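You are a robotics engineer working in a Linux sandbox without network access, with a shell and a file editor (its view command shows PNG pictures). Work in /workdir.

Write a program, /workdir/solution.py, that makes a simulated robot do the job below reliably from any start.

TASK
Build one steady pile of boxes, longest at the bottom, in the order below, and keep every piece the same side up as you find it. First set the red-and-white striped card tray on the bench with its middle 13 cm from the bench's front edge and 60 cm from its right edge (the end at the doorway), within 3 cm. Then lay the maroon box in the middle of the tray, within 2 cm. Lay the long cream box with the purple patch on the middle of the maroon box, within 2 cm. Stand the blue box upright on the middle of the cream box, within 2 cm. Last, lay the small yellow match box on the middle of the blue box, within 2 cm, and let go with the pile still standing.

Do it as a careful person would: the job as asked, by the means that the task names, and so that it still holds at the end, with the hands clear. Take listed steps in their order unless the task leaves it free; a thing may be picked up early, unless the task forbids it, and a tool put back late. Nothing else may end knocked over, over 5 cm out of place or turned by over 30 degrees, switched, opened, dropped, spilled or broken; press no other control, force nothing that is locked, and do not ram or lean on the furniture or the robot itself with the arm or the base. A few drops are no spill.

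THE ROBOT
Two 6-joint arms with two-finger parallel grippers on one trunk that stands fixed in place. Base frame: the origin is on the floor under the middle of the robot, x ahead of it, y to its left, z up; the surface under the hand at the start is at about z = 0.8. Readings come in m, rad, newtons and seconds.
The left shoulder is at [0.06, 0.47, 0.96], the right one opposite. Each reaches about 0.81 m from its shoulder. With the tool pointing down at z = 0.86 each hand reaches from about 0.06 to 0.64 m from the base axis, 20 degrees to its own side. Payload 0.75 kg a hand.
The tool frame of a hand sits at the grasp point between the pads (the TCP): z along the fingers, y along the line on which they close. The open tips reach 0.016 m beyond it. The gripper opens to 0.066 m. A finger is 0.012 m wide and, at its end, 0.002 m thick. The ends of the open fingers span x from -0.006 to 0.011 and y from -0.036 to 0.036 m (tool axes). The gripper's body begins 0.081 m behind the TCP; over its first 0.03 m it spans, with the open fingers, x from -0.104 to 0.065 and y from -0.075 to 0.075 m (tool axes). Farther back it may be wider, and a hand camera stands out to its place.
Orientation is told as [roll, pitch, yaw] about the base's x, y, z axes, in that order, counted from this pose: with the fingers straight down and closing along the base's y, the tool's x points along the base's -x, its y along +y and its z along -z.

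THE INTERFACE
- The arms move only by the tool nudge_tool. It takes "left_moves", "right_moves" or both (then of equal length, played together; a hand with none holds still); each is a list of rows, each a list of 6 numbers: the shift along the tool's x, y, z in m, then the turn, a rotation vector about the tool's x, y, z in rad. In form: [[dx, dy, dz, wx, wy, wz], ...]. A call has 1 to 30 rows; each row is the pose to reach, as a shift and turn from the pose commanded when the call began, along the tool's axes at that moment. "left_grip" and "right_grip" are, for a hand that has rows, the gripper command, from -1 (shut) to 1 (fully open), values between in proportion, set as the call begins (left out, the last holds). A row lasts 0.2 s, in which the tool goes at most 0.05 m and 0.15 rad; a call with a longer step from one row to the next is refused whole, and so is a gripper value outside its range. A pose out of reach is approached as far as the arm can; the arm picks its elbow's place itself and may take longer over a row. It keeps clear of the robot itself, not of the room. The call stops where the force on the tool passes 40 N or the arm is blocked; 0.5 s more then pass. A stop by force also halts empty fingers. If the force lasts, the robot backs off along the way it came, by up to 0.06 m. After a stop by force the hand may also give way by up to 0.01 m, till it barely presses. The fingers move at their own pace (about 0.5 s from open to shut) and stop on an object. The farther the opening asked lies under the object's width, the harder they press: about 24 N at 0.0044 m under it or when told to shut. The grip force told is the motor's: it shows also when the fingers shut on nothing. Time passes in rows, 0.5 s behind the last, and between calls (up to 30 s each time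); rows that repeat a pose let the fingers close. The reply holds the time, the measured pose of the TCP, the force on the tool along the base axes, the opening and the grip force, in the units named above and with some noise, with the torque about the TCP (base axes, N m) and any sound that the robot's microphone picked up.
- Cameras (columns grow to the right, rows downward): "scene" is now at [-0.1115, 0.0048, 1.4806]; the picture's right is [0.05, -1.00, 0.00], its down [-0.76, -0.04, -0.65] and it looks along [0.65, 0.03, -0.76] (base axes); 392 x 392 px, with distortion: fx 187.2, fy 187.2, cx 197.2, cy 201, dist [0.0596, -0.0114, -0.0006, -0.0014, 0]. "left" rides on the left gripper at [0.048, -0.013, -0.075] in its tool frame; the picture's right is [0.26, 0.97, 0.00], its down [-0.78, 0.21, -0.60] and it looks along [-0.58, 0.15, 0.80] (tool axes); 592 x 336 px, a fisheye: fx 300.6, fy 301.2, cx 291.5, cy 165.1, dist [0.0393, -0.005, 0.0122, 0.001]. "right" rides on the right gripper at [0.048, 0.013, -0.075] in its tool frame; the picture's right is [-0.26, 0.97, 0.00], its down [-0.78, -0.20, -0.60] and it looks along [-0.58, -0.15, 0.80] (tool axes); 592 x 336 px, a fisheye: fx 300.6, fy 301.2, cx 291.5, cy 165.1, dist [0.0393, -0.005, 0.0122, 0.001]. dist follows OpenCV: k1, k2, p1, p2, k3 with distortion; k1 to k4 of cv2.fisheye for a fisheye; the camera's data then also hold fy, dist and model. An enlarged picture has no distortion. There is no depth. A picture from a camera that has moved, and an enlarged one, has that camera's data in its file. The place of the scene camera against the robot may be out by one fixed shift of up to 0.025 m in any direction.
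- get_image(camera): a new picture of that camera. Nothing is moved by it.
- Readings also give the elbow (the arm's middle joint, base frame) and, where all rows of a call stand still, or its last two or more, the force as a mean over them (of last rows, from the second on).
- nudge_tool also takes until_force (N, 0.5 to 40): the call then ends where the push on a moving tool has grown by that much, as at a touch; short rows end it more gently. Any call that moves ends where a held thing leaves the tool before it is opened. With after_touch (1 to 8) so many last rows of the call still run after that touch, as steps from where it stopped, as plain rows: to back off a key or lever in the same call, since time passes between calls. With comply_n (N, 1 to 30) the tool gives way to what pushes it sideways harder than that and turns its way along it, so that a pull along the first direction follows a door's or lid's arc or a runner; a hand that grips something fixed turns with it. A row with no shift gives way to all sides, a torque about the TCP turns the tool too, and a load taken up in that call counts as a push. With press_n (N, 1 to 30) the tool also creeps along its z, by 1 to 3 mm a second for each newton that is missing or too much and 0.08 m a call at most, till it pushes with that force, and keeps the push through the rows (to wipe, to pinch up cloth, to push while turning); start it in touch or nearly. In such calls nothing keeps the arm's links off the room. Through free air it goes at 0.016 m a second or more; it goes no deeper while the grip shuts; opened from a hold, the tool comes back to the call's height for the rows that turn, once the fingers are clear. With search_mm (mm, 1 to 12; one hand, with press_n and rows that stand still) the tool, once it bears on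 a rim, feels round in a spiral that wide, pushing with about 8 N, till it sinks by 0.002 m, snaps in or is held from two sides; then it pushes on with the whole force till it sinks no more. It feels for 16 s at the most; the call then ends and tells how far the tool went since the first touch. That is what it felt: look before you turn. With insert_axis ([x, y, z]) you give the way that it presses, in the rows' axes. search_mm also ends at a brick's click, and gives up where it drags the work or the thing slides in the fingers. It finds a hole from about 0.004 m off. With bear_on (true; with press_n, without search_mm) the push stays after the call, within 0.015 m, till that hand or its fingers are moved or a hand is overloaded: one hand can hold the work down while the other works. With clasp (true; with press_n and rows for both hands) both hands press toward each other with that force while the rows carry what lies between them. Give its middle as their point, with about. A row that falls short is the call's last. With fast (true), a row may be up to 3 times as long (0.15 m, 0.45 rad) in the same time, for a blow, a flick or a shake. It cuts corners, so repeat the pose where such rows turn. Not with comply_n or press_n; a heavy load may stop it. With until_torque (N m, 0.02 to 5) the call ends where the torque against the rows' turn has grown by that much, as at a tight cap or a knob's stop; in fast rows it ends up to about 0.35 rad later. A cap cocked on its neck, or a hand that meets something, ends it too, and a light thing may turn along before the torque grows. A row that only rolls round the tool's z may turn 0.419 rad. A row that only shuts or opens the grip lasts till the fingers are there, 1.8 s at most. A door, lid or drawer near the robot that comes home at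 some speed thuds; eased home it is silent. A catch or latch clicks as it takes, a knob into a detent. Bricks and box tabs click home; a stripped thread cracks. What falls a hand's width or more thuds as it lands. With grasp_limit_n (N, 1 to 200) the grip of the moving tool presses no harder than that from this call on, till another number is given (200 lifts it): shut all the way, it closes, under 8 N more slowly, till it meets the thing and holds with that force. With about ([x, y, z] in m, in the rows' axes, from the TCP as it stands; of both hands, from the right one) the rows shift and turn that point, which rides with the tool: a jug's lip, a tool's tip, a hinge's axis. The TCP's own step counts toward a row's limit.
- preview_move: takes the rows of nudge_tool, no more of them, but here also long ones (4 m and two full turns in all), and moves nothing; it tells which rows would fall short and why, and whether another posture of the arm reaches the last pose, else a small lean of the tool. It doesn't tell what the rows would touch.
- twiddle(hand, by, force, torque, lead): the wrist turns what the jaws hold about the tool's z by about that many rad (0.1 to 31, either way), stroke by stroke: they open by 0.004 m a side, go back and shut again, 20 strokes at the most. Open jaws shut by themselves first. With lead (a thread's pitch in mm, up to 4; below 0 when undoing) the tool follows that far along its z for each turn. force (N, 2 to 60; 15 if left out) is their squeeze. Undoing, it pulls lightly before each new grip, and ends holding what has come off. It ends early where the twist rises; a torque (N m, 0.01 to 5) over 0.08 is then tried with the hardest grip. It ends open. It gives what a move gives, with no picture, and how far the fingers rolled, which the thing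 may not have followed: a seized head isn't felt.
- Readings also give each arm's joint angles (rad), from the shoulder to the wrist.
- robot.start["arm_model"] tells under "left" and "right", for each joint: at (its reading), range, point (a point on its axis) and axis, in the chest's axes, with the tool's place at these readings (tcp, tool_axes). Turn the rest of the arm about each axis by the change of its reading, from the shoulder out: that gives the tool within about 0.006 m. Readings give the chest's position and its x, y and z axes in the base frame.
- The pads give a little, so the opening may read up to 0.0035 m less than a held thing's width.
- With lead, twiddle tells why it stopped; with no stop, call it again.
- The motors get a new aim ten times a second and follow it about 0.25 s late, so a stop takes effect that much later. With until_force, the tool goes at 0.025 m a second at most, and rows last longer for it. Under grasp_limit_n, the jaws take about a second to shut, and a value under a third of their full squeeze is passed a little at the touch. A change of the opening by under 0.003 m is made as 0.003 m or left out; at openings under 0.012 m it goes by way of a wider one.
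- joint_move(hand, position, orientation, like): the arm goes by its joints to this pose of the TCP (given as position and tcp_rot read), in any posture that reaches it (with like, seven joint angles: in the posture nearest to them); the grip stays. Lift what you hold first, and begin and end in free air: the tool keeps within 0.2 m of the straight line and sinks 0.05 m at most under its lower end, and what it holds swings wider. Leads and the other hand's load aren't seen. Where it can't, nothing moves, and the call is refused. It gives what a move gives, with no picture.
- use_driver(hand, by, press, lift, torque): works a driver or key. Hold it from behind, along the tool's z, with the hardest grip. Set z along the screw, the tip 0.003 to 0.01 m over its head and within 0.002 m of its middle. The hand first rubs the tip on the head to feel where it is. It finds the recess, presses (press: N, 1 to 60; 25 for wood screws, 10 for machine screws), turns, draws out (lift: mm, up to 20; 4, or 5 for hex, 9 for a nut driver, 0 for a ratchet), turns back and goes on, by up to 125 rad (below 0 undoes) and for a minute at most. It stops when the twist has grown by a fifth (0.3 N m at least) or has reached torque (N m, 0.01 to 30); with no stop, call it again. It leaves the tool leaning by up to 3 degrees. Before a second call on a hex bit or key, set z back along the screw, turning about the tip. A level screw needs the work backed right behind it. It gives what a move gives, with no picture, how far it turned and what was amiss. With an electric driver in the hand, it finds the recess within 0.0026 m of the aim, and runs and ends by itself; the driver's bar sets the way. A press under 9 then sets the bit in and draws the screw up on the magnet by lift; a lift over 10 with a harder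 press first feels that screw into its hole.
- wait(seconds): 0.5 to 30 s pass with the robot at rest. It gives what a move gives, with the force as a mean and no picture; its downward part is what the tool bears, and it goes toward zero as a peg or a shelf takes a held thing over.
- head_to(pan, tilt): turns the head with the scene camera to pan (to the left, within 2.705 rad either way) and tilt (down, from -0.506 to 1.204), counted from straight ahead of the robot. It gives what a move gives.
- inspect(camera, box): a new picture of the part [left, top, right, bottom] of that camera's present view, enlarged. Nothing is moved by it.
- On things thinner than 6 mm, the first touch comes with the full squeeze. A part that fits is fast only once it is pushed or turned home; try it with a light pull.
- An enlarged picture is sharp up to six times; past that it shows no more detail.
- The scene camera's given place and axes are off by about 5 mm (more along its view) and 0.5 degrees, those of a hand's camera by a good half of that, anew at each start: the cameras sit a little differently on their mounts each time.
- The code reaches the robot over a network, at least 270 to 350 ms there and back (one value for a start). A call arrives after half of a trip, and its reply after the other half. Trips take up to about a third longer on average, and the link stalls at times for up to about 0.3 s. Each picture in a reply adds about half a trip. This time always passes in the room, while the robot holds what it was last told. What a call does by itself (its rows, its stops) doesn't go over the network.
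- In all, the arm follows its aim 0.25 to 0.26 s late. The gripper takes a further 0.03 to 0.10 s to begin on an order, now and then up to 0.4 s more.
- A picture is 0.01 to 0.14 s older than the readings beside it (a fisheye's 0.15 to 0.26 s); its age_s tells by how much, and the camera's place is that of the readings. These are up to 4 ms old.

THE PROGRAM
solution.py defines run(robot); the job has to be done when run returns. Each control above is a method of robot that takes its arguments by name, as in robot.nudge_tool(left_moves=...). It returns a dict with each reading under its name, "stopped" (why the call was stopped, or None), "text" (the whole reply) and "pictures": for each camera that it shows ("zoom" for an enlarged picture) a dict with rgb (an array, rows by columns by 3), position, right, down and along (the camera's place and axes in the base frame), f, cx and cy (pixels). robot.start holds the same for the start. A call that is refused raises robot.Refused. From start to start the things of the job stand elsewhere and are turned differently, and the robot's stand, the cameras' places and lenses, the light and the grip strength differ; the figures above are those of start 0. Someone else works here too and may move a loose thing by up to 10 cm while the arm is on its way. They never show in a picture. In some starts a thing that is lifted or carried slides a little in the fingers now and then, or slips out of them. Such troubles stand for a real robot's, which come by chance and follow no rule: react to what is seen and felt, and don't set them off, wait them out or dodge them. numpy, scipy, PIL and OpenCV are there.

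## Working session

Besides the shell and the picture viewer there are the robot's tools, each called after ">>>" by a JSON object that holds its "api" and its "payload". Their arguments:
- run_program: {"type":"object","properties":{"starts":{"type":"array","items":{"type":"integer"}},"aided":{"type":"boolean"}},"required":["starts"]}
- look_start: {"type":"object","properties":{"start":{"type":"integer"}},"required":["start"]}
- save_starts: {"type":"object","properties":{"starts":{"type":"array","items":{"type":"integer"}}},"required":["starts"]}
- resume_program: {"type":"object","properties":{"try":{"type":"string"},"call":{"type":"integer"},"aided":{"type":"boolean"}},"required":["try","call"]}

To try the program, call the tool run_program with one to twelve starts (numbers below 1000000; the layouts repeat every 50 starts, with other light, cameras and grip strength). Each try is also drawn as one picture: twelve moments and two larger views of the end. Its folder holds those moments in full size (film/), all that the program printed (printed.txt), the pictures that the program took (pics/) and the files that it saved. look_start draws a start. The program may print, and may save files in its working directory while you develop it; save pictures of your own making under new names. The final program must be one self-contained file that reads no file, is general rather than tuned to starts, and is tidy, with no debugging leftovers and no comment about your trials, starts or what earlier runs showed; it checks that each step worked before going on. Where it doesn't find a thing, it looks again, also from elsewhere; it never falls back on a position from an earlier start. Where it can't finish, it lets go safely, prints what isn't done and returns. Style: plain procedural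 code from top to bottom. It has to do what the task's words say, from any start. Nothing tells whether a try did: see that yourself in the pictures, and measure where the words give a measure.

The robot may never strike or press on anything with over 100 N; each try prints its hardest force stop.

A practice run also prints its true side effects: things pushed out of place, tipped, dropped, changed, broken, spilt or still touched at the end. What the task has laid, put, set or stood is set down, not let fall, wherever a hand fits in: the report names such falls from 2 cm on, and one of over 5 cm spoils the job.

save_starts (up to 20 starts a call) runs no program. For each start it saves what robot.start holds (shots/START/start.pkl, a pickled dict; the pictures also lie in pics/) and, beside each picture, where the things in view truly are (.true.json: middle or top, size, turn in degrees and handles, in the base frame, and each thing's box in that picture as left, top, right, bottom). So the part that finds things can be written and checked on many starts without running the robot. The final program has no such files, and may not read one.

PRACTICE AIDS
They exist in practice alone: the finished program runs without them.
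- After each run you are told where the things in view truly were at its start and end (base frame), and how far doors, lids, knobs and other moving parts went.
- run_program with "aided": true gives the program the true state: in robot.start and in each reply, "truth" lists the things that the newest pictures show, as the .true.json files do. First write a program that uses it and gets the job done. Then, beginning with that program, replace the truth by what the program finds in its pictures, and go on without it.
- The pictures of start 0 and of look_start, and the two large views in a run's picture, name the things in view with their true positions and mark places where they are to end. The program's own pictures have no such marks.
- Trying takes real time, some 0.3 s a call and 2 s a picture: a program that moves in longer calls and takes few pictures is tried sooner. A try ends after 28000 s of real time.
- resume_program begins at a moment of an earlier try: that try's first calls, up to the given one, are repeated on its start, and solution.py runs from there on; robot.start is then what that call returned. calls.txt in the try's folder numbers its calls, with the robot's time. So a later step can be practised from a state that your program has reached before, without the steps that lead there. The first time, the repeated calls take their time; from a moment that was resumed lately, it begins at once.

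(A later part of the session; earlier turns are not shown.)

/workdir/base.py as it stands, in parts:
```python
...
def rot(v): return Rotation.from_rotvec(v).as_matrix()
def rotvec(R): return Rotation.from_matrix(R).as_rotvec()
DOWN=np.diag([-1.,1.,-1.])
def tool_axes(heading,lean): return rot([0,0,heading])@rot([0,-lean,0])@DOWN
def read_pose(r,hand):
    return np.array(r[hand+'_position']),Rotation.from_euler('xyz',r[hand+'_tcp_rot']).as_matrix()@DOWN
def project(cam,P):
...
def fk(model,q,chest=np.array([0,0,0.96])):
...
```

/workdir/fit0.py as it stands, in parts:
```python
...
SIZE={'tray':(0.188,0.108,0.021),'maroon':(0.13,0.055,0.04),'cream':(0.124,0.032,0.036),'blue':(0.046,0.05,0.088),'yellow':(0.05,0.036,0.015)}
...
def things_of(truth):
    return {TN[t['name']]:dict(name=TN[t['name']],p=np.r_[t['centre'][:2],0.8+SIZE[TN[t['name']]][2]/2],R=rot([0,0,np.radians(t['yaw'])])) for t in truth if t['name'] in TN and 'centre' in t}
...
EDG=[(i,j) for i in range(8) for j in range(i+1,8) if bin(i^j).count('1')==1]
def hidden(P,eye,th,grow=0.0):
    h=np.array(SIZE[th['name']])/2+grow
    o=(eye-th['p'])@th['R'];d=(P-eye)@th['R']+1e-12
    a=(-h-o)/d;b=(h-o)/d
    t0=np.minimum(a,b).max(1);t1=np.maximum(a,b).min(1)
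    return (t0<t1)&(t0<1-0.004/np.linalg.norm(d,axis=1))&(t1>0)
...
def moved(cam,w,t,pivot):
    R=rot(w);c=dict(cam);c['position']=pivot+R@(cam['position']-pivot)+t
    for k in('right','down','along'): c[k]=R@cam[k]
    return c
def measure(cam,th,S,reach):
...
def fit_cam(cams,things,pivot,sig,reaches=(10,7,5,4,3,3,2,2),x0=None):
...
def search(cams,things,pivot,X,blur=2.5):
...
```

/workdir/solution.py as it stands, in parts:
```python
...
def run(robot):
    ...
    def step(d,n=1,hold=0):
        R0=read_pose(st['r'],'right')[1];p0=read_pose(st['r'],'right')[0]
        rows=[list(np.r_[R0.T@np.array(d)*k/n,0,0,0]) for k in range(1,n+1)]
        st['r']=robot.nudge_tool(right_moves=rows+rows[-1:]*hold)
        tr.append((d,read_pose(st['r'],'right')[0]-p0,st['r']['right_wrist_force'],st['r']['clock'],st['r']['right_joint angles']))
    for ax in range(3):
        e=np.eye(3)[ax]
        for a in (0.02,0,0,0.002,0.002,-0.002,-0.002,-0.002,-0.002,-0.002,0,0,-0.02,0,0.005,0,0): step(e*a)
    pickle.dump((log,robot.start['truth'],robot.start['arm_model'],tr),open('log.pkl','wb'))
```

>>> {"api": "run_program", "payload": {"starts": [9], "aided": true}}

```text
start 9: the program ran to its end; ended at 116 s after 97 calls; force stops 0; side effects: none; picture: runs/005_start9/film.png
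truly, at the start (base frame, m): striped card tray middle [0.326, 0.317, 0.81], turned 0.0 degrees; bench front strip top [0.36, 0.03, 0.8], turned -90.0 degrees; maroon fuse box middle [0.464, -0.196, 0.82], turned -90.0 degrees; striped card tray top [0.326, 0.317, 0.802], turned 0.0 degrees; gasket shellac box middle [0.407, -0.193, 0.818], turned -90.0 degrees; blue spark plug box middle [0.429, 0.07, 0.844], turned -56.0 degrees; yellow match box middle [0.329, 0.01, 0.807], turned -168.0 degrees; black knurled idle screw middle [0.607, -0.18, 0.912], turned 168.0 degrees; thread tape spool middle [0.545, -0.14, 0.813], turned -80.0 degrees; teal solenoid coil middle [0.545, -0.252, 0.825], turned -125.0 degrees; hex key middle [0.525, -0.381, 0.807], turned -88.0 degrees; knurled coil nut middle [0.605, -0.31, 0.811], turned -90.0 degrees; black-lidded gas reducer middle [0.683, -0.167, 0.857], turned 168.0 degrees; green screwdriver middle [0.562, -0.466, 0.817], turned -107.0 degrees
truly, at the end (base frame, m): striped card tray middle [0.326, 0.317, 0.81], turned 0.0 degrees; bench front strip top [0.36, 0.03, 0.8], turned -90.0 degrees; maroon fuse box middle [0.464, -0.196, 0.82], turned -90.0 degrees; striped card tray top [0.326, 0.317, 0.802], turned 0.0 degrees; gasket shellac box middle [0.407, -0.193, 0.818], turned -90.0 degrees; blue spark plug box middle [0.429, 0.07, 0.844], turned -56.0 degrees; yellow match box middle [0.329, 0.01, 0.807], turned -168.0 degrees; thread tape spool middle [0.545, -0.14, 0.813], turned -80.0 degrees; black knurled idle screw middle [0.607, -0.18, 0.912], turned 168.0 degrees; teal solenoid coil middle [0.545, -0.252, 0.825], turned -125.0 degrees; black-lidded gas reducer middle [0.683, -0.167, 0.857], turned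 168.0 degrees; knurled coil nut middle [0.605, -0.31, 0.811], turned -90.0 degrees; floral cloth middle [0.668, 0.178, 0.804], its own corners [[0.484, 0.384, 0.801], [0.499, -0.03, 0.801], [0.843, -0.03, 0.801], [0.827, 0.394, 0.801]], 84% lying open; cotton waste wad middle [0.572, 0.508, 0.82]; green screwdriver middle [0.562, -0.466, 0.817], turned -107.0 degrees; black hose elbow middle [0.835, -0.061, 0.811], turned -90.0 degrees
```

```bash
cd /workdir; cat > t2.py <<'E'
from fit0 import *
np.set_printoptions(precision=1,suppress=True,linewidth=150)
log,trt,model,tr=pickle.load(open('runs/005_start9/log.pkl','rb'))
for i in range(0,len(tr),17):
    for d,m,f,c,q in tr[i:i+17]: print(np.array(d)*1000,m*1000,f,c)
    print()
z=[l['pic']['rgb'] for l in log if l['name'][:4]=='hand']
cv2.imwrite('v/a.png',(np.vstack([np.hstack(z[i:i+3]) for i in (0,3)])[...,::-1]/255.)**0.6*255)
print([(l['name'],l['read']['right_gripper_width']) for l in log if l['name'][:5]=='right'])
E
python3 t2.py
```

```text
[20.  0.  0.] [19.3 -0.2 -0.9] [-15.4, -13.7, -4.5] 62.9
[0. 0. 0.] [0.5 0.3 0. ] [-14.6, -13.6, -4.4] 64.0
[0. 0. 0.] [0.1 0.1 0.1] [-14.5, -11.7, -2.5] 65.1
[2. 0. 0.] [1.  0.5 0.6] [-16.6, -14.5, -4.5] 66.1
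[2. 0. 0.] [ 2.2 -0.3 -0.1] [-15.9, -14.6, -4.5] 67.2
[-2. -0. -0.] [0.2 0.  0. ] [-3.0, -2.7, 1.0] 68.2
[-2. -0. -0.] [-1.5 -0.6 -1.9] [7.8, 6.1, 4.5] 69.3
[-2. -0. -0.] [-1.7 -0.5 -3.1] [9.7, 8.2, 5.0] 70.4
[-2. -0. -0.] [-2.1  0.  -3.7] [11.9, 9.8, 3.1] 71.5
[-2. -0. -0.] [-2.2  1.  -2.3] [13.3, 12.2, 2.4] 72.5
[0. 0. 0.] [-0.3  0.1 -0.2] [12.2, 11.3, 2.6] 73.6
[0. 0. 0.] [-0.2 -0.1 -0.2] [11.8, 11.8, 2.1] 74.6
[-20.  -0.  -0.] [-20.1  -0.4  -5.9] [15.3, 15.5, 1.7] 75.7
[0. 0. 0.] [-0.5 -0.4 -0.4] [15.6, 14.6, 0.9] 76.8
[5. 0. 0.] [2.  1.1 3.6] [-5.6, -4.5, -6.7] 77.8
[0. 0. 0.] [0.2 0.  0.5] [-5.5, -4.4, -6.8] 78.9
[0. 0. 0.] [ 0.5 -0.3  0.5] [-3.1, -2.0, -5.2] 80.1

[ 0. 20.  0.] [ 1.5 17.9 13. ] [-14.2, -15.3, -4.3] 81.1
[0. 0. 0.] [0.3 0.9 0.2] [-13.4, -16.1, -4.8] 82.2
[0. 0. 0.] [0.1 0.1 0.1] [-11.9, -14.8, -2.8] 83.3
[0. 2. 0.] [ 0.3  1.5 -0.1] [-15.7, -15.8, -4.4] 84.3
[0. 2. 0.] [0.1 1.6 0. ] [-14.8, -16.4, -4.4] 85.4
[-0. -2. -0.] [-0.4  0.3 -0.1] [1.5, 1.3, 3.2] 86.5
[-0. -2. -0.] [-0.2 -0.7 -1.7] [6.6, 5.6, 4.4] 87.5
[-0. -2. -0.] [-0.7 -2.3 -3.1] [8.6, 9.8, 4.5] 88.6
[-0. -2. -0.] [ 0.8 -2.1 -2.5] [10.2, 10.5, 4.2] 89.6
[-0. -2. -0.] [-0.7 -1.9 -3.5] [11.5, 13.1, 3.3] 90.7
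[0. 0. 0.] [ 0.  -0.1 -0.1] [11.2, 11.5, 3.0] 91.8
[0. 0. 0.] [-0.1 -0.1  0. ] [11.1, 12.3, 2.5] 92.8
[ -0. -20.  -0.] [  0.7 -19.8  -6.5] [15.3, 15.4, 1.2] 93.8
[0. 0. 0.] [-0.7 -0.5 -0.2] [15.2, 14.8, 2.0] 94.9
[0. 5. 0.] [0.3 2.2 2.8] [-4.3, -4.6, -5.1] 96.0
[0. 0. 0.] [0.2 0.3 0.5] [-3.8, -4.0, -5.2] 97.1
[0. 0. 0.] [0.2 0.  0.6] [-2.7, -2.7, -5.3] 98.2

[ 0.  0. 20.] [ 0.   0.4 13.1] [-1.0, -2.0, -9.2] 99.2
[0. 0. 0.] [-0.1  0.2  0.8] [-0.6, -0.8, -7.2] 100.3
[0. 0. 0.] [0.3 0.2 0.6] [0.1, 0.5, -7.3] 101.3
[0. 0. 2.] [-0.3 -0.5  1.6] [-0.8, -1.3, -7.1] 102.4
[0. 0. 2.] [0.  0.2 1.2] [-1.6, -1.4, -8.1] 103.4
[-0. -0. -2.] [-0.1  0.1  0.8] [4.6, 4.6, -3.2] 104.5
[-0. -0. -2.] [0.4 0.3 0.4] [11.8, 10.9, 1.3] 105.5
[-0. -0. -2.] [0.7 0.8 0.2] [11.3, 11.0, 1.9] 106.6
[-0. -0. -2.] [ 0.4 -0.2 -0.7] [13.5, 12.5, 2.8] 107.7
[-0. -0. -2.] [-0.4 -0.1 -1.2] [13.9, 12.4, 3.5] 109.0
[0. 0. 0.] [-0.4 -0.2 -0.9] [10.5, 8.5, 3.2] 110.0
[0. 0. 0.] [-0.1  0.   0. ] [9.4, 7.2, 1.6] 111.1
[ -0.  -0. -20.] [  1.2   0.3 -10.4] [7.6, 7.0, 4.7] 112.1
[0. 0. 0.] [ 0.   0.1 -0.4] [6.4, 6.3, 4.6] 113.2
[0. 0. 5.] [-0.5 -0.7 -0.4] [-5.7, -5.9, -5.4] 114.2
[0. 0. 0.] [0.  0.1 0.2] [-6.0, -5.7, -4.1] 115.3
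[0. 0. 0.] [0.  0.1 0.2] [-4.5, -4.7, -3.6] 116.3

[('right g1', 0.0659), ('right g0.5', 0.0499), ('right g0', 0.0331), ('right g-0.5', 0.0172), ('right g-1', 0.0), ('right g1', 0.0659)][ WARN:0@0.550] global loadsave.cpp:1063 imwrite_ Unsupported depth image for selected encoder is fallbacked to CV_8U.
```

View /workdir/v/a.png

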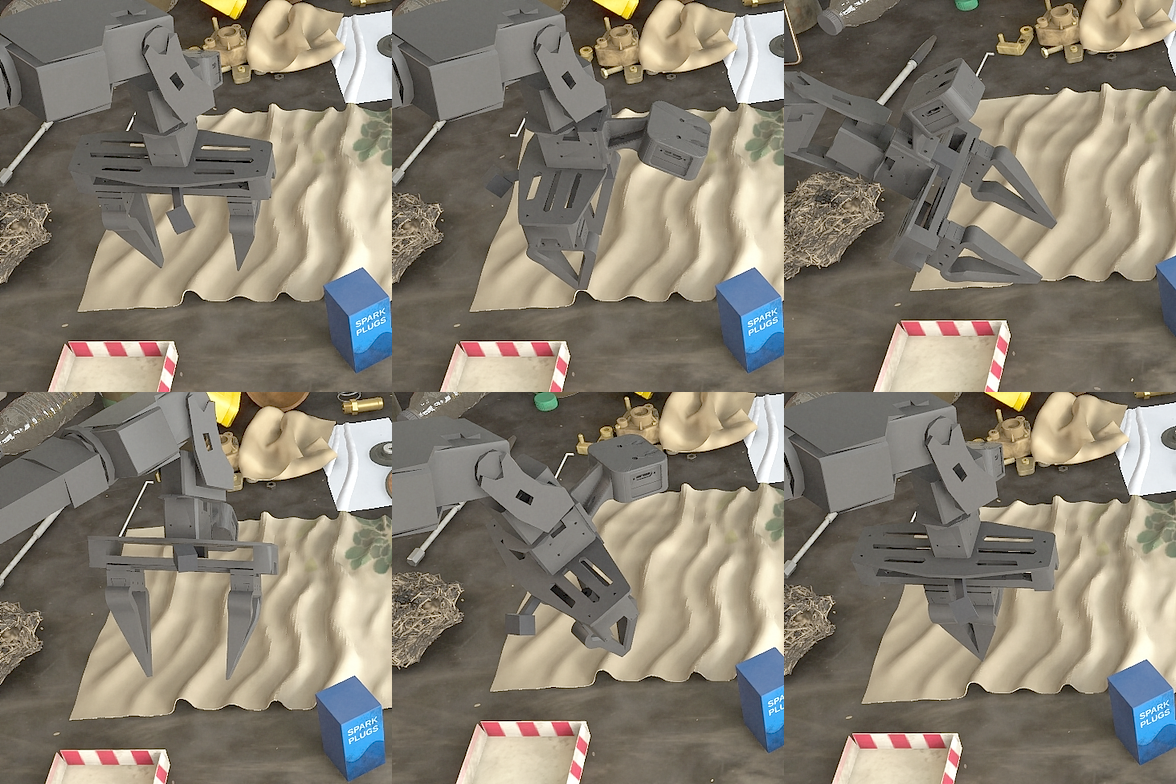

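```bash
cd /workdir; cat > exp3.py <<'E'
def run(robot):
    r=robot.start;out=[];rng=np.random.default_rng(1)
    cmd={h:(read_pose(r,h)[0],DOWN.copy()) for h in('left','right')}
    def go(T,hold=0):
        kw={};n=1
        for h,(p,R) in T.items():
            p0,R0=cmd[h];d=R0.T@(p-p0);w=rotvec(R0.T@R);kw[h]=np.r_[d,w]
            n=int(max(n,np.ceil(np.linalg.norm(d)/0.03),np.ceil(np.linalg.norm(w)/0.1)))
        r=robot.nudge_tool(**{h+'_moves':[list(map(float,v*min(k,n)/n)) for k in range(1,n+1+hold)] for h,v in kw.items()})
        cmd.update(T)
        out.append((dict(cmd),{k:v for k,v in r.items() if k not in('truth',)},hold))
    go(dict(cmd))
    for i in range(9):
        base={}
        for h,s in(('left',1),('right',-1)):
            d=rng.uniform(0.35,0.58);a=-s*rng.uniform(0.1,0.65)
            base[h]=(np.array([0.06+d*np.cos(a),s*0.47+d*np.sin(a),rng.uniform(0.93,1.0)]),tool_axes(a+rng.uniform(-.8,.8),np.clip((d-0.4)*3,0,0.6)))
        go(base)
        for k in range(9):
            s=rng.choice([0.003,0.01,0.02])
            go({h:(p+rng.normal(0,s,3)*[1,1,0.6],rot(rng.normal(0,s*2,3))@R) for h,(p,R) in base.items()},hold=int(rng.choice([0,0,4])))
    pickle.dump((out,robot.start),open('log.pkl','wb'))
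E
cat base.py exp3.py > solution.py
cat > t3.py <<'E'
from base import *
import sys
import matplotlib; matplotlib.use('Agg'); import matplotlib.pyplot as plt
np.set_printoptions(precision=4,suppress=True,linewidth=150)
fig,ax=plt.subplots(4,6,figsize=(18,10))
for fi,f in enumerate(sys.argv[1:]):
  out,start=pickle.load(open(f,'rb'))
  for h in('left','right'):
    M=start['arm_model'][h];lag=[];tau=[];Q=[]
    for cmd,r,hold in out:
        q=np.array(r[h+'_joint angles']);p,R=read_pose(r,h);p1,R1,A,P=fk(M,q)
        J=np.vstack([np.cross(A,p1-P).T,A.T])
        lag.append(np.linalg.lstsq(J,np.r_[cmd[h][0]-p,rotvec(cmd[h][1]@R.T)],rcond=None)[0]);Q.append(q)
        tau.append(J.T@np.r_[r[h+'_wrist_force'],r[h+'_wrist_torque']])
        if r['stopped']: print(r['stopped'])
    lag=np.array(lag);tau=np.array(tau);dq=np.diff(Q,axis=0)
    print(h,'fk err',p1-p,'lag0',lag[0])
    for k,j in enumerate((0,1,3,4,5,6)):
        ax[fi*2,k].plot(np.clip(dq[:,j],-.1,.1),lag[1:,j],'.');ax[fi*2+1,k].plot(tau[:,j],lag[:,j],'.');ax[fi*2,k].grid(True)
plt.tight_layout();plt.savefig('v/a.png',dpi=80)
E
python3 -c "import matplotlib"
```

```text
Traceback (most recent call last):
  File "<string>", line 1, in <module>
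    import matplotlib
ModuleNotFoundError: No module named 'matplotlib'
```

>>> {"api": "run_program", "payload": {"starts": [9,5]}}

```text
start 9: the program ran to its end; ended at 140 s after 91 calls; force stops 0; side effects: none; picture: runs/006_start9/film.png
truly, at the start (base frame, m): striped card tray middle [0.326, 0.317, 0.81], turned 0.0 degrees; bench front strip top [0.36, 0.03, 0.8], turned -90.0 degrees; maroon fuse box middle [0.464, -0.196, 0.82], turned -90.0 degrees; striped card tray top [0.326, 0.317, 0.802], turned 0.0 degrees; gasket shellac box middle [0.407, -0.193, 0.818], turned -90.0 degrees; blue spark plug box middle [0.429, 0.07, 0.844], turned -56.0 degrees; yellow match box middle [0.329, 0.01, 0.807], turned -168.0 degrees; black knurled idle screw middle [0.607, -0.18, 0.912], turned 168.0 degrees; thread tape spool middle [0.545, -0.14, 0.813], turned -80.0 degrees; teal solenoid coil middle [0.545, -0.252, 0.825], turned -125.0 degrees; hex key middle [0.525, -0.381, 0.807], turned -88.0 degrees; knurled coil nut middle [0.605, -0.31, 0.811], turned -90.0 degrees; black-lidded gas reducer middle [0.683, -0.167, 0.857], turned 168.0 degrees; green screwdriver middle [0.562, -0.466, 0.817], turned -107.0 degrees
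truly, at the end (base frame, m): striped card tray middle [0.326, 0.317, 0.81], turned 0.0 degrees; bench front strip top [0.36, 0.03, 0.8], turned -90.0 degrees; maroon fuse box middle [0.464, -0.196, 0.82], turned -90.0 degrees; striped card tray top [0.326, 0.317, 0.802], turned 0.0 degrees; gasket shellac box middle [0.407, -0.193, 0.818], turned -90.0 degrees; blue spark plug box middle [0.429, 0.07, 0.844], turned -56.0 degrees; yellow match box middle [0.329, 0.01, 0.807], turned -168.0 degrees; teal solenoid coil middle [0.545, -0.252, 0.825], turned -125.0 degrees; black knurled idle screw middle [0.607, -0.18, 0.912], turned 168.0 degrees; thread tape spool middle [0.545, -0.14, 0.813], turned -80.0 degrees; hex key middle [0.525, -0.381, 0.807], turned -88.0 degrees; knurled coil nut middle [0.605, -0.31, 0.811], turned -90.0 degrees; cotton waste wad middle [0.572, 0.508, 0.82]; green screwdriver middle [0.562, -0.466, 0.817], turned -107.0 degrees; black-lidded gas reducer middle [0.683, -0.167, 0.857], turned 168.0 degrees; 19 mm spanner middle [0.655, -0.437, 0.809], turned -87.0 degrees
truly, parts that move: probe rod slides from -85 (shut) to 0 (open) mm: -0 at the start, -0 to -0 on the way, -0 at the end

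start 5: the program ran to its end; ended at 137 s after 91 calls; force stops 0; side effects: none; picture: runs/006_start5/film.png
truly, at the start (base frame, m): striped card tray middle [0.429, 0.28, 0.81], turned 0.0 degrees; bench front strip top [0.41, -0.02, 0.8], turned -90.0 degrees; maroon fuse box middle [0.496, -0.228, 0.82], turned -90.0 degrees; striped card tray top [0.429, 0.28, 0.802], turned 0.0 degrees; gasket shellac box middle [0.376, -0.316, 0.818], turned -90.0 degrees; blue spark plug box middle [0.393, -0.048, 0.844], turned 89.0 degrees; yellow match box middle [0.307, -0.013, 0.807], turned -63.0 degrees; black knurled idle screw middle [0.657, -0.23, 0.912], turned 168.0 degrees; teal solenoid coil middle [0.595, -0.302, 0.825], turned -125.0 degrees; hex key middle [0.575, -0.431, 0.807], turned -88.0 degrees; thread tape spool middle [0.595, -0.19, 0.813], turned -80.0 degrees; knurled coil nut middle [0.655, -0.36, 0.811], turned -90.0 degrees; green screwdriver middle [0.612, -0.516, 0.817], turned -107.0 degrees; black-lidded gas reducer middle [0.733, -0.217, 0.857], turned 168.0 degrees; 19 mm spanner middle [0.705, -0.487, 0.809], turned -87.0 degrees
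truly, at the end (base frame, m): striped card tray middle [0.429, 0.28, 0.81], turned 0.0 degrees; bench front strip top [0.41, -0.02, 0.8], turned -90.0 degrees; maroon fuse box middle [0.475, -0.181, 0.82], turned -89.0 degrees; striped card tray top [0.429, 0.28, 0.802], turned 0.0 degrees; gasket shellac box middle [0.376, -0.316, 0.818], turned -90.0 degrees; blue spark plug box middle [0.393, -0.048, 0.844], turned 89.0 degrees; yellow match box middle [0.307, -0.013, 0.807], turned -63.0 degrees; thread tape spool middle [0.595, -0.19, 0.813], turned -80.0 degrees; teal solenoid coil middle [0.595, -0.302, 0.825], turned -125.0 degrees; black knurled idle screw middle [0.657, -0.23, 0.912], turned 168.0 degrees; hex key middle [0.575, -0.431, 0.807], turned -88.0 degrees; cotton waste wad middle [0.622, 0.458, 0.82]; knurled coil nut middle [0.655, -0.36, 0.811], turned -90.0 degrees; black-lidded gas reducer middle [0.733, -0.217, 0.857], turned 168.0 degrees; green screwdriver middle [0.612, -0.516, 0.817], turned -107.0 degrees; 19 mm spanner middle [0.705, -0.487, 0.809], turned -87.0 degrees
```

```bash
cd /workdir; cat > plt.py <<'E'
import numpy as np,cv2
def scatter(series,title='',W=260,H=220):
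    im=np.full((H,W,3),255,np.uint8)
    X=np.concatenate([s[0] for s in series]);Y=np.concatenate([s[1] for s in series])
    x0,x1,y0,y1=X.min(),X.max(),Y.min(),Y.max()
    f=lambda x,y:(int(10+(x-x0)/(x1-x0+1e-12)*(W-20)),int(H-20-(y-y0)/(y1-y0+1e-12)*(H-40)))
    cv2.line(im,f(x0,0),f(x1,0),(200,200,200));cv2.line(im,f(0,y0),f(0,y1),(200,200,200))
    for s,c in zip(series,[(255,0,0),(0,0,255),(0,160,0),(0,160,255),(255,0,255),(0,0,0)]):
        for x,y in zip(*s): cv2.circle(im,f(x,y),2,c,-1)
    cv2.putText(im,'%s y %.3f..%.3f'%(title,y0,y1),(2,12),0,0.42,(0,0,0));cv2.putText(im,'x %.3f..%.3f'%(x0,x1),(2,H-4),0,0.42,(0,0,0))
    return im
E
cat > t3.py <<'E'
from base import *
from plt import scatter
import sys
np.set_printoptions(precision=4,suppress=True,linewidth=150)
A1=[[] for _ in range(7)];A2=[[] for _ in range(7)]
for fi,f in enumerate(sys.argv[1:]):
  out,start=pickle.load(open(f,'rb'))
  for h in('left','right'):
    M=start['arm_model'][h];lag=[];tau=[];Q=[]
    for cmd,r,hold in out:
        q=np.array(r[h+'_joint angles']);p,R=read_pose(r,h);p1,R1,A,P=fk(M,q)
        J=np.vstack([np.cross(A,p1-P).T,A.T])
        lag.append(np.linalg.lstsq(J,np.r_[cmd[h][0]-p,rotvec(cmd[h][1]@R.T)],rcond=None)[0]);Q.append(q)
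        tau.append(J.T@np.r_[r[h+'_wrist_force'],r[h+'_wrist_torque']])
        if r['stopped']: print(r['stopped'])
    lag=np.array(lag);tau=np.array(tau);dq=np.diff(Q,axis=0)
    print(h,'fk err',p1-p,'lag0',lag[0])
    for j in (0,1,3,4,5,6):
        A1[j].append((np.clip(dq[:,j],-.05,.05),lag[1:,j]));A2[j].append((tau[:,j],lag[:,j]))
cv2.imwrite('v/a.png',np.vstack([np.hstack([scatter(A[j],'j%d'%j) for j in (0,1,3,4,5,6)]) for A in(A1,A2)]))
E
python3 t3.py runs/006_start*/log.pkl
```

```text
left fk err [ 0.      0.0002 -0.0003] lag0 [ 0.0008 -0.015   0.      0.0275 -0.0004 -0.0309  0.0029]
right fk err [ 0.0001  0.0002 -0.0002] lag0 [ 0.001  -0.0082 -0.      0.0095 -0.0018 -0.0135  0.0039]
left fk err [ 0.0004  0.0002 -0.    ] lag0 [ 0.0002 -0.0116  0.      0.0179 -0.0002 -0.0203  0.0022]
right fk err [ 0.      0.0001 -0.0003] lag0 [ 0.0004 -0.0053  0.      0.0058 -0.0006 -0.0075  0.0024]
```

View /workdir/v/a.png

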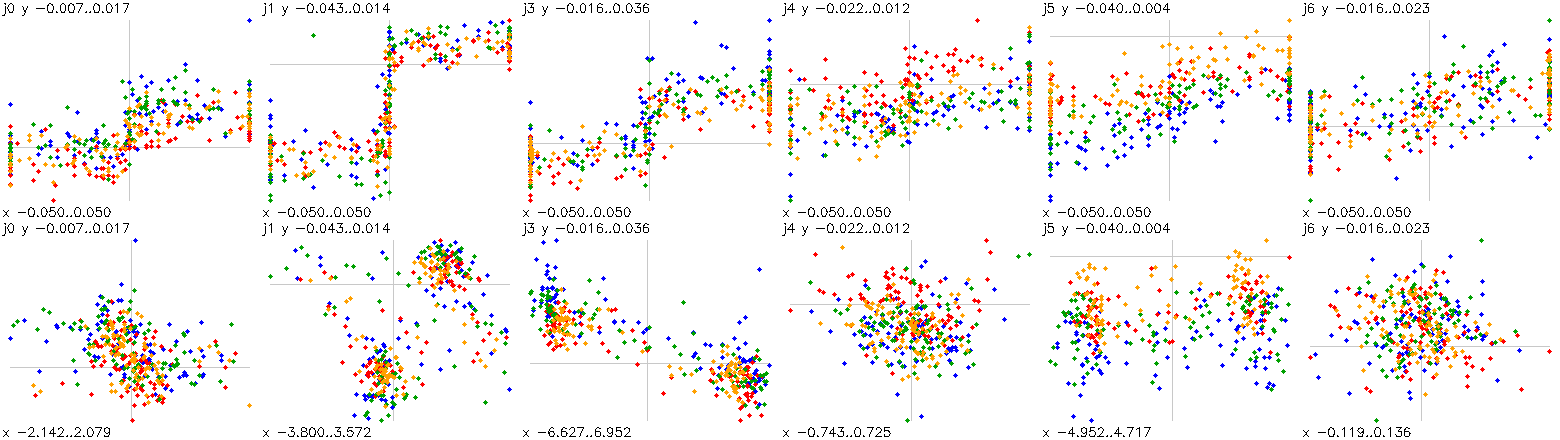

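```bash
cd /workdir; cat > t4.py <<'E'
from base import *
import sys
np.set_printoptions(precision=4,suppress=True,linewidth=150)
for fi,f in enumerate(sys.argv[1:]):
  out,start=pickle.load(open(f,'rb'))
  for h in('left','right'):
    M=start['arm_model'][h];lag=[];Q=[];H=[]
    for cmd,r,hold in out:
        q=np.array(r[h+'_joint angles']);p,R=read_pose(r,h);p1,R1,A,P=fk(M,q)
        J=np.vstack([np.cross(A,p1-P).T,A.T])
        lag.append(np.linalg.lstsq(J,np.r_[cmd[h][0]-p,rotvec(cmd[h][1]@R.T)],rcond=None)[0]);Q.append(q);H.append(hold)
    lag=np.array(lag)[1:];dq=np.diff(Q,axis=0);H=np.array(H)[1:]
    res=[]
    for j in (0,1,3,4,5,6):
        ok=(np.abs(dq[:,j])>0.004)&(np.arange(len(dq))%10>0)
        s=np.sign(dq[:,j])
        X=np.c_[s,s*(H>0),np.clip(dq[:,j],-.1,.1),np.eye(9)[np.arange(len(dq))//10]]
        c=np.linalg.lstsq(X[ok],lag[ok,j],rcond=None)[0]
        res.append(np.r_[c[:3],np.std(X[ok]@c-lag[ok,j]),c[3:].mean(),c[3:].std()])
    print(f,h);print(np.array(res).T)
E
python3 t4.py runs/006_start*/log.pkl
```

```text
runs/006_start5/log.pkl left
[[ 0.0024  0.0194  0.0079  0.002   0.0027  0.0038]
 [-0.0016 -0.0045 -0.0033 -0.0017 -0.0026 -0.0032]
 [ 0.0205  0.0088  0.0706  0.0543  0.0828  0.018 ]
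 [ 0.0016  0.0049  0.0051  0.0027  0.0035  0.0032]
 [ 0.0035 -0.01    0.0095 -0.0055 -0.0212  0.0041]
 [ 0.0021  0.0043  0.0026  0.0023  0.0018  0.0046]]
runs/006_start5/log.pkl right
[[ 0.0027  0.016   0.008   0.0043  0.003   0.0047]
 [-0.0007 -0.0007 -0.0021 -0.0006 -0.0041 -0.0007]
 [ 0.0078  0.0225  0.0197 -0.0112  0.0349  0.0077]
 [ 0.0021  0.0024  0.0049  0.0025  0.0032  0.0032]
 [ 0.0006 -0.0113  0.0026 -0.0002 -0.0131  0.0036]
 [ 0.001   0.0029  0.0019  0.0024  0.0013  0.0026]]
runs/006_start9/log.pkl left
[[ 0.0028  0.0212  0.008   0.0019  0.0034  0.0028]
 [-0.0012 -0.0016 -0.002  -0.0018 -0.0033 -0.0025]
 [ 0.0146  0.0059  0.0644  0.0573  0.0638  0.0409]
 [ 0.0014  0.0026  0.0026  0.003   0.0028  0.0036]
 [ 0.0032 -0.0117  0.0063 -0.0047 -0.0173  0.0049]
 [ 0.0012  0.0036  0.0018  0.0028  0.0014  0.0031]]
runs/006_start9/log.pkl right
[[ 0.0026  0.0188  0.007   0.0029  0.0043  0.0018]
 [-0.0008 -0.0023 -0.0036 -0.0008 -0.0026 -0.0012]
 [ 0.0124  0.0016  0.0359  0.0119  0.0407  0.0473]
 [ 0.0014  0.0022  0.003   0.0023  0.0032  0.0029]
 [ 0.0016 -0.0122  0.0043 -0.0049 -0.0103  0.0044]
 [ 0.0011  0.0024  0.0015  0.0023  0.0008  0.0024]]
```

```bash
cd /workdir; cat > t5.py <<'E'
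from fit0 import *
log,trt,model,tr=pickle.load(open('runs/005_start9/log.pkl','rb'))
L={l['name']:l for l in log}
ims=[]
for n in ('left own0','right g1','right g0','right g-1'):
    l=L[n];hand=n.split()[0];p,R=read_pose(l['read'],hand);cam=l['pic'];w=l['read'][hand+'_gripper_width']/2
    sc=1.5
    im=cv2.resize(((cam['rgb']/255.)**0.6*255).astype(np.uint8),None,fx=sc,fy=sc,interpolation=cv2.INTER_CUBIC)
    for s in(-1,1):
        V=np.array([[x,s*(w+y),z] for z,xs,ys in((0.016,(-0.003,0.009),(0,0.002)),(-0.05,(-0.014,0.018),(0,0.028))) for x in xs for y in ys])
        for i,j in EDG:
            uv=(project(cam,p+np.linspace(V[i],V[j],10)@R.T)+.5)*sc-.5
            cv2.polylines(im,[np.int32(uv*16)],False,(0,255,0),1,cv2.LINE_AA,4)
    ims.append(im)
cv2.imwrite('v/a.png',np.vstack([np.hstack(ims[:2]),np.hstack(ims[2:])])[...,::-1])
E
python3 t5.py
```

```text
(no output)
```

View /workdir/v/a.png

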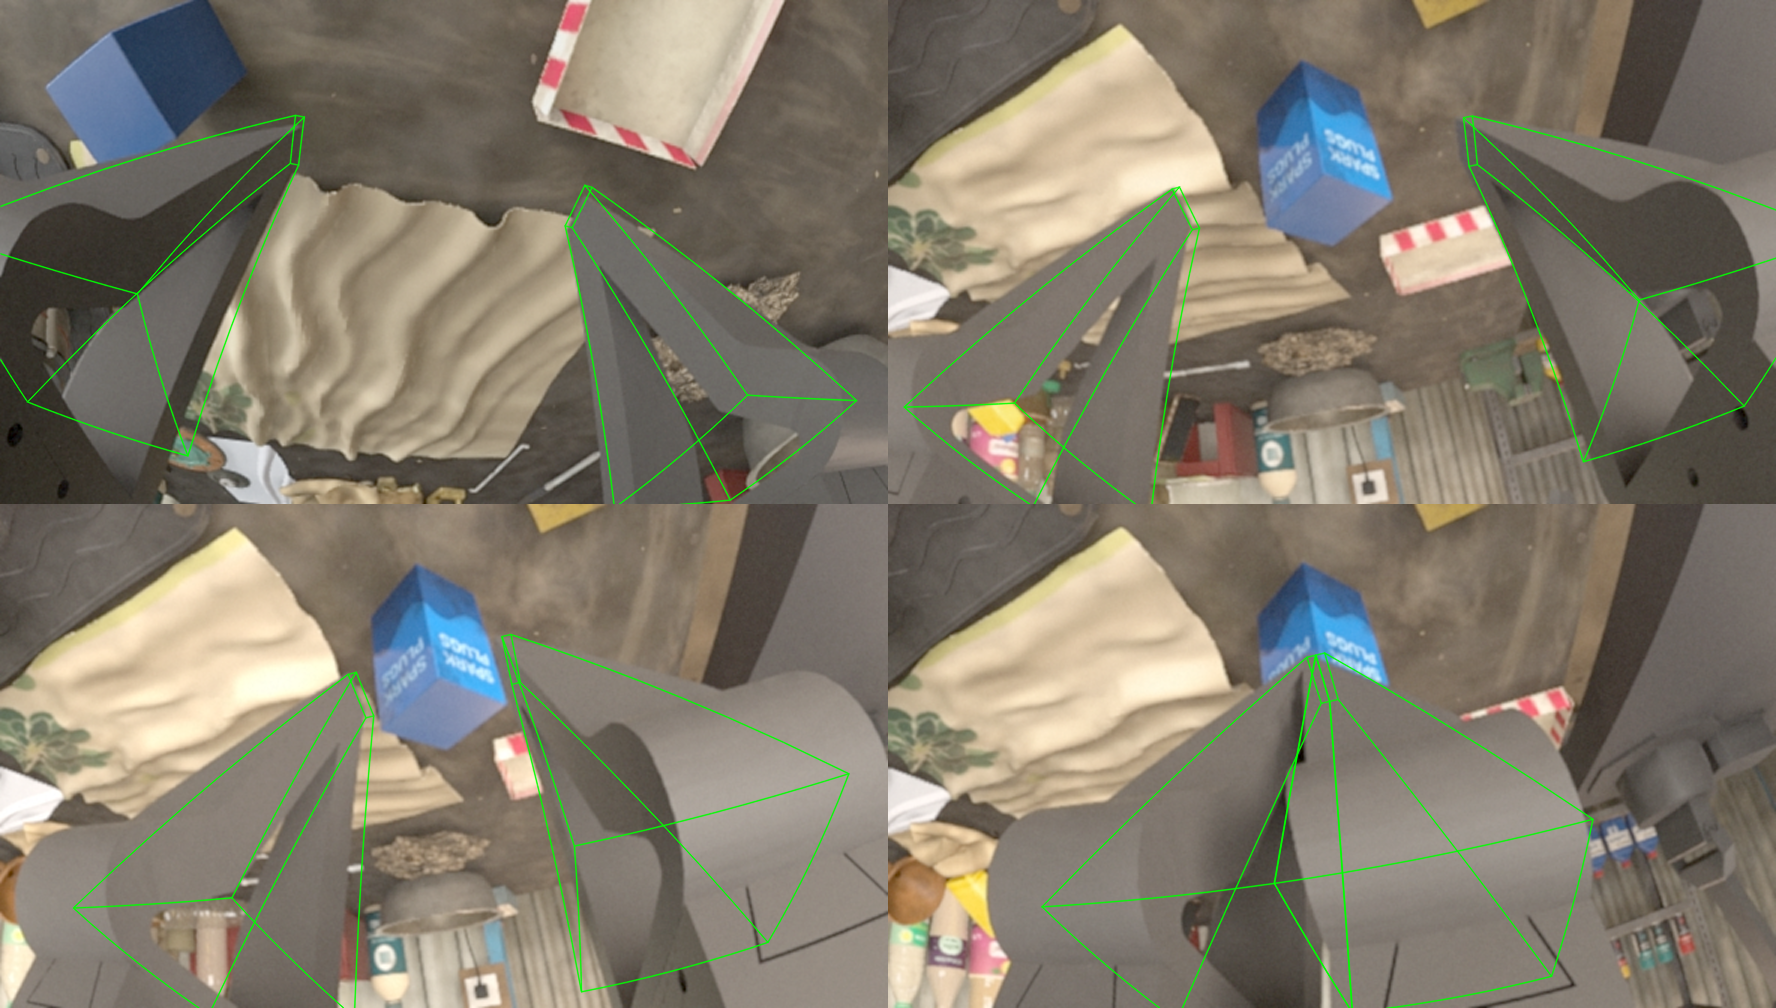

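```bash
cd /workdir; cat > t6.py <<'E'
from fit0 import *
import json
from plt import scatter
np.set_printoptions(precision=2,suppress=True,linewidth=150)
rng=np.random.default_rng(0)
data={k:[] for k in list(SIZE)+['bench']};refs=[];fits={}
for s in range(30):
    d=pickle.load(open(f'shots/{s}/start.pkl','rb'))
    tr=sum([json.load(open(f'shots/{s}/pics/000_{c}.true.json'))['things'] for c in('scene','left','right')],[])
    th=things_of(tr);cam=d['pictures']['scene'];pv=cam['position']
    X=np.array([np.r_[a*cam['right']+b*cam['down'],0,0,0] for a in np.arange(-.035,.036,.003) for b in np.arange(-.035,.036,.003)])
    x0=search([cam],th,pv,X,1.0)[0]
    x,q,n,sd=fit_cam([cam],th,pv,np.r_[[.02]*3,[.006]*3],x0=x0,reaches=(2,2,2))
    c=moved(cam,x[3:],x[:3],pv)
    def col(P):
        uv=project(c,P).astype(np.float32)
        f=np.log(cv2.remap(cam['rgb'],uv[None],None,cv2.INTER_LINEAR)[0].astype(float)+8)
        return np.c_[f[:,0]-f[:,1],f[:,2]-f[:,1],f.mean(1)]
    P=np.c_[rng.uniform(0.33,0.48,600),rng.uniform(-0.5,0.5,600),np.full(600,0.8)]
    B=col(P);ref=np.median(B,0);refs.append(ref)
    ok=~np.any([hidden(P,c['position'],t,0.015) for t in th.values()],0)
    data['bench'].append((B-ref)[ok][:60])
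    for k,t in th.items():
        h=np.array(SIZE[k])/2;L=rng.uniform(-.6,.6,(40,3))*h;L[:20,2]=h[2]
        P=t['p']+L@t['R'].T
        ok=~np.any([hidden(P,c['position'],o,0.004) for o in th.values() if o is not t],0)
        data[k].append((col(P)-ref)[ok])
print('ref',np.min(refs,0),np.max(refs,0))
D={k:np.vstack(v) for k,v in data.items()}
for k,v in D.items(): print(k,np.percentile(v,[3,25,50,75,97],axis=0).T.tolist().__repr__()[:0],'\n',np.percentile(v,[3,25,50,75,97],axis=0).T)
o=['blue','maroon','tray','yellow','cream','bench']
cv2.imwrite('v/a.png',np.hstack([scatter([(D[k][:,a],D[k][:,b]) for k in o],'%d %d'%(a,b),480,480) for a,b in((0,1),(0,2),(1,2))]))
E
python3 t6.py
```

```text
ref [ 0.03 -0.24  3.98] [ 0.21 -0.11  4.59]
tray  
 [[-0.04 -0.03 -0.02 -0.01  0.  ]
 [-0.07 -0.05 -0.03 -0.02 -0.01]
 [ 0.7   0.82  0.88  0.94  1.05]]
maroon  
 [[ 0.13  0.17  0.19  0.22  0.65]
 [ 0.07  0.16  0.17  0.18  0.21]
 [-0.62  0.04  0.12  0.18  0.3 ]]
cream  
 [[-0.09 -0.02  0.01  0.02  0.05]
 [-0.12 -0.08 -0.05 -0.01  0.12]
 [ 0.68  0.85  0.95  1.03  1.26]]
blue  
 [[-1.05 -0.73 -0.51 -0.43 -0.09]
 [ 0.16  0.58  0.62  0.67  0.75]
 [-0.18  0.04  0.12  0.22  0.56]]
yellow  
 [[ 0.06  0.08  0.1   0.11  0.13]
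 [-0.71 -0.58 -0.52 -0.45 -0.35]
 [ 0.    0.11  0.19  0.26  0.38]]
bench  
 [[-0.04 -0.02 -0.    0.01  0.04]
 [-0.06 -0.02  0.    0.02  0.05]
 [-0.4  -0.19 -0.06  0.13  0.41]]
```

View /workdir/v/a.png

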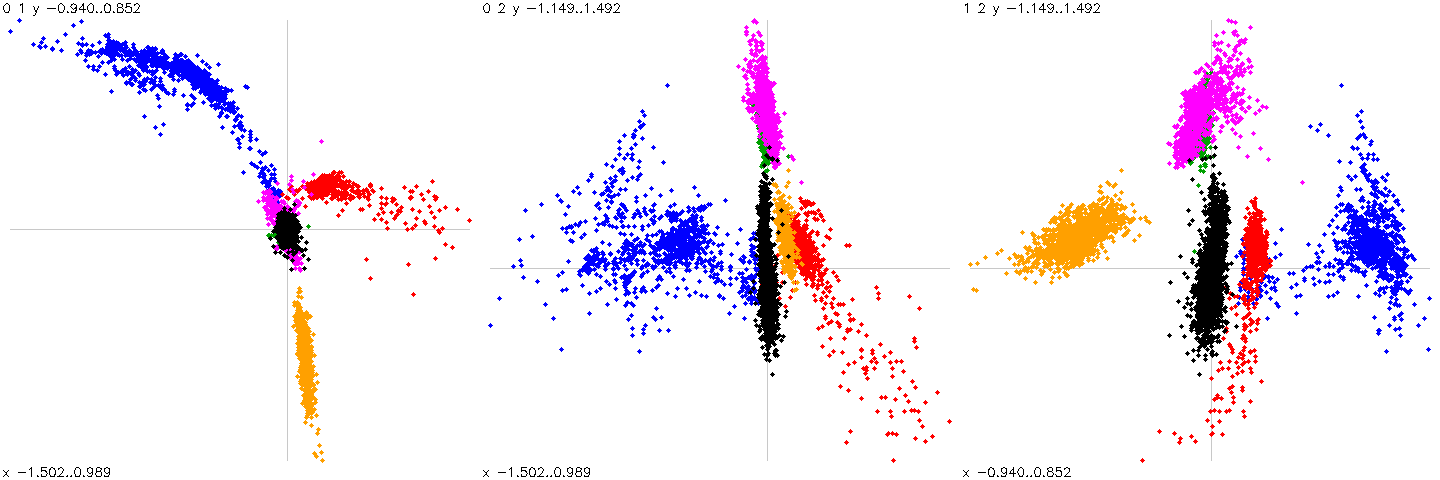

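```bash
cd /workdir; cat > t7.py <<'E'
from fit0 import *
import json
from scipy.optimize import least_squares
np.set_printoptions(precision=2,suppress=True,linewidth=150)
# finger edges
def fpts(g,w):
    out=[]
    for s in(-1,1):
        A=np.array([g[0],s*(w+g[1]),0.016]);B=np.array([g[2],s*(w+g[3]),0.016]);A2=np.array([g[0],s*(w+g[4]),0.016])
        C=np.array([g[5],s*(w+g[6]),-0.03]);D=np.array([g[7],s*(w+g[8]),-0.015])
        for a,b,n in((A,B,3),(B,C,8),(A2,D,8)):
            for t in (np.arange(n)+.5)/n*.8+.1: out.append(np.r_[a+(b-a)*t,(b-a)/np.linalg.norm(b-a)])
    return np.array(out)
g=np.array([0.009,0,-0.003,0,0.002,-0.0105,0,0.013,0.013]);g0=g.copy()
V=[]
for s in range(30):
    d=pickle.load(open(f'shots/{s}/start.pkl','rb'))
    for h in('left','right'):
        p,R=read_pose(d,h);V.append([d['pictures'][h],p,R,d[h+'_gripper_width']/2,np.zeros(3)])
for it,reach in enumerate((14,10,7,5,4,3,3)):
    JJ=[];DD=[];WW=[];Q=[]
    for v in V:
        cam,p,R,w,t=v
        S=fpts(g,w);W,uv,n,d,wt,gr=measure(cam,dict(p=p+R@t,R=R),S,reach);gr=gr@R
        Jg=np.stack([((fpts(g+1e-5*e,w)-S)[:,:3]*gr).sum(1)/1e-5 for e in np.eye(9)],1)
        JJ.append((gr,Jg));DD.append(d);WW.append(wt);Q.append(np.mean((np.abs(d)<1.2)&(wt>.3)))
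    n=len(V);J=np.zeros((n*38,3*n+9))
    for i,(a,b) in enumerate(JJ): J[i*38:i*38+38,3*i:3*i+3]=a;J[i*38:i*38+38,-9:]=b
    D=np.concatenate(DD);Wt=np.concatenate(WW);x=np.r_[np.concatenate([v[4] for v in V]),g-g0];dx=0*x
    sig=np.r_[[0.002]*(3*n),[0.002]*9]
    for k in range(8):
        r=D-J@dx;w=Wt/(1+(r/max(1,reach*0.6**k))**2)**2/2
        dx=np.linalg.solve(J.T@(J*w[:,None])+np.diag(1/sig**2),J.T@(w*D)-x/sig**2)
    g=g+dx[-9:]
    for i,v in enumerate(V): v[4]=v[4]+dx[3*i:3*i+3]
    T=np.array([v[4] for v in V])*1000
    print(reach,g*1000,np.percentile(Q,[5,50]),T[0::2].mean(0),T[1::2].mean(0),T.std(0),np.abs(T).max(0))
ims=[]
for cam,p,R,w,t in V[:12]:
    im=((cam['rgb']/255.)**0.6*255).astype(np.uint8)
    for u in project(cam,p+(fpts(g,w)[:,:3]+t)@R.T): cv2.circle(im,tuple(np.int32(u*16)),16,(0,255,0),-1,cv2.LINE_AA,4)
    ims.append(im[50:270,90:500])
cv2.imwrite('v/a.png',np.vstack([np.hstack(ims[i:i+4]) for i in(0,4,8)])[...,::-1])
# sizes from hand pictures
import fit0
log,tr,_=pickle.load(open('runs/004_start2/log.pkl','rb'))
L={l['name']:l for l in log}
a=cv2.resize(L['z striped card tray']['pic']['rgb'],None,fx=1.7,fy=1.7,interpolation=cv2.INTER_CUBIC)[:660]
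b=np.vstack([L['left striped card tray 0']['pic']['rgb'][:330],L['left striped card tray 1']['pic']['rgb'][:330]])
cv2.imwrite('v/b.png',np.hstack([a,b])[...,::-1])
E
python3 t7.py
```

```text
14 [  6.98  -0.12  -2.27  -0.08   3.22 -16.71   3.42  13.5   15.76] [0.   0.16] [-0.67  0.1   0.09] [ 0.44  0.09 -0.3 ] [1.86 1.15 2.04] [4.31 2.6  5.57]
10 [  7.43  -0.18  -1.97  -0.22   3.13 -18.     4.11  13.75  16.29] [0.29 0.74] [-0.77  0.03 -0.01] [ 0.53  0.15 -0.41] [2.04 1.27 2.13] [5.66 3.06 5.61]
7 [  7.44  -0.18  -1.94  -0.23   3.22 -18.11   4.17  13.84  16.09] [0.42 0.93] [-0.76  0.01 -0.03] [ 0.52  0.15 -0.41] [2.06 1.28 2.13] [5.65 3.12 5.63]
5 [  7.46  -0.18  -1.93  -0.23   3.2  -18.14   4.2   13.84  16.16] [0.47 0.95] [-0.78  0.01 -0.03] [ 0.54  0.17 -0.4 ] [2.05 1.3  2.11] [5.64 3.11 5.62]
4 [  7.47  -0.18  -1.92  -0.23   3.2  -18.14   4.2   13.84  16.18] [0.47 0.95] [-0.78  0.01 -0.05] [ 0.54  0.17 -0.39] [2.05 1.3  2.1 ] [5.64 3.11 5.63]
3 [  7.48  -0.18  -1.92  -0.24   3.19 -18.15   4.21  13.83  16.21] [0.47 0.95] [-0.78  0.   -0.06] [ 0.54  0.17 -0.37] [2.05 1.3  2.09] [5.64 3.11 5.63]
3 [  7.48  -0.18  -1.91  -0.23   3.2  -18.13   4.2   13.82  16.25] [0.45 0.95] [-0.78 -0.01 -0.08] [ 0.53  0.17 -0.35] [2.05 1.31 2.09] [5.63 3.11 5.63]
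```

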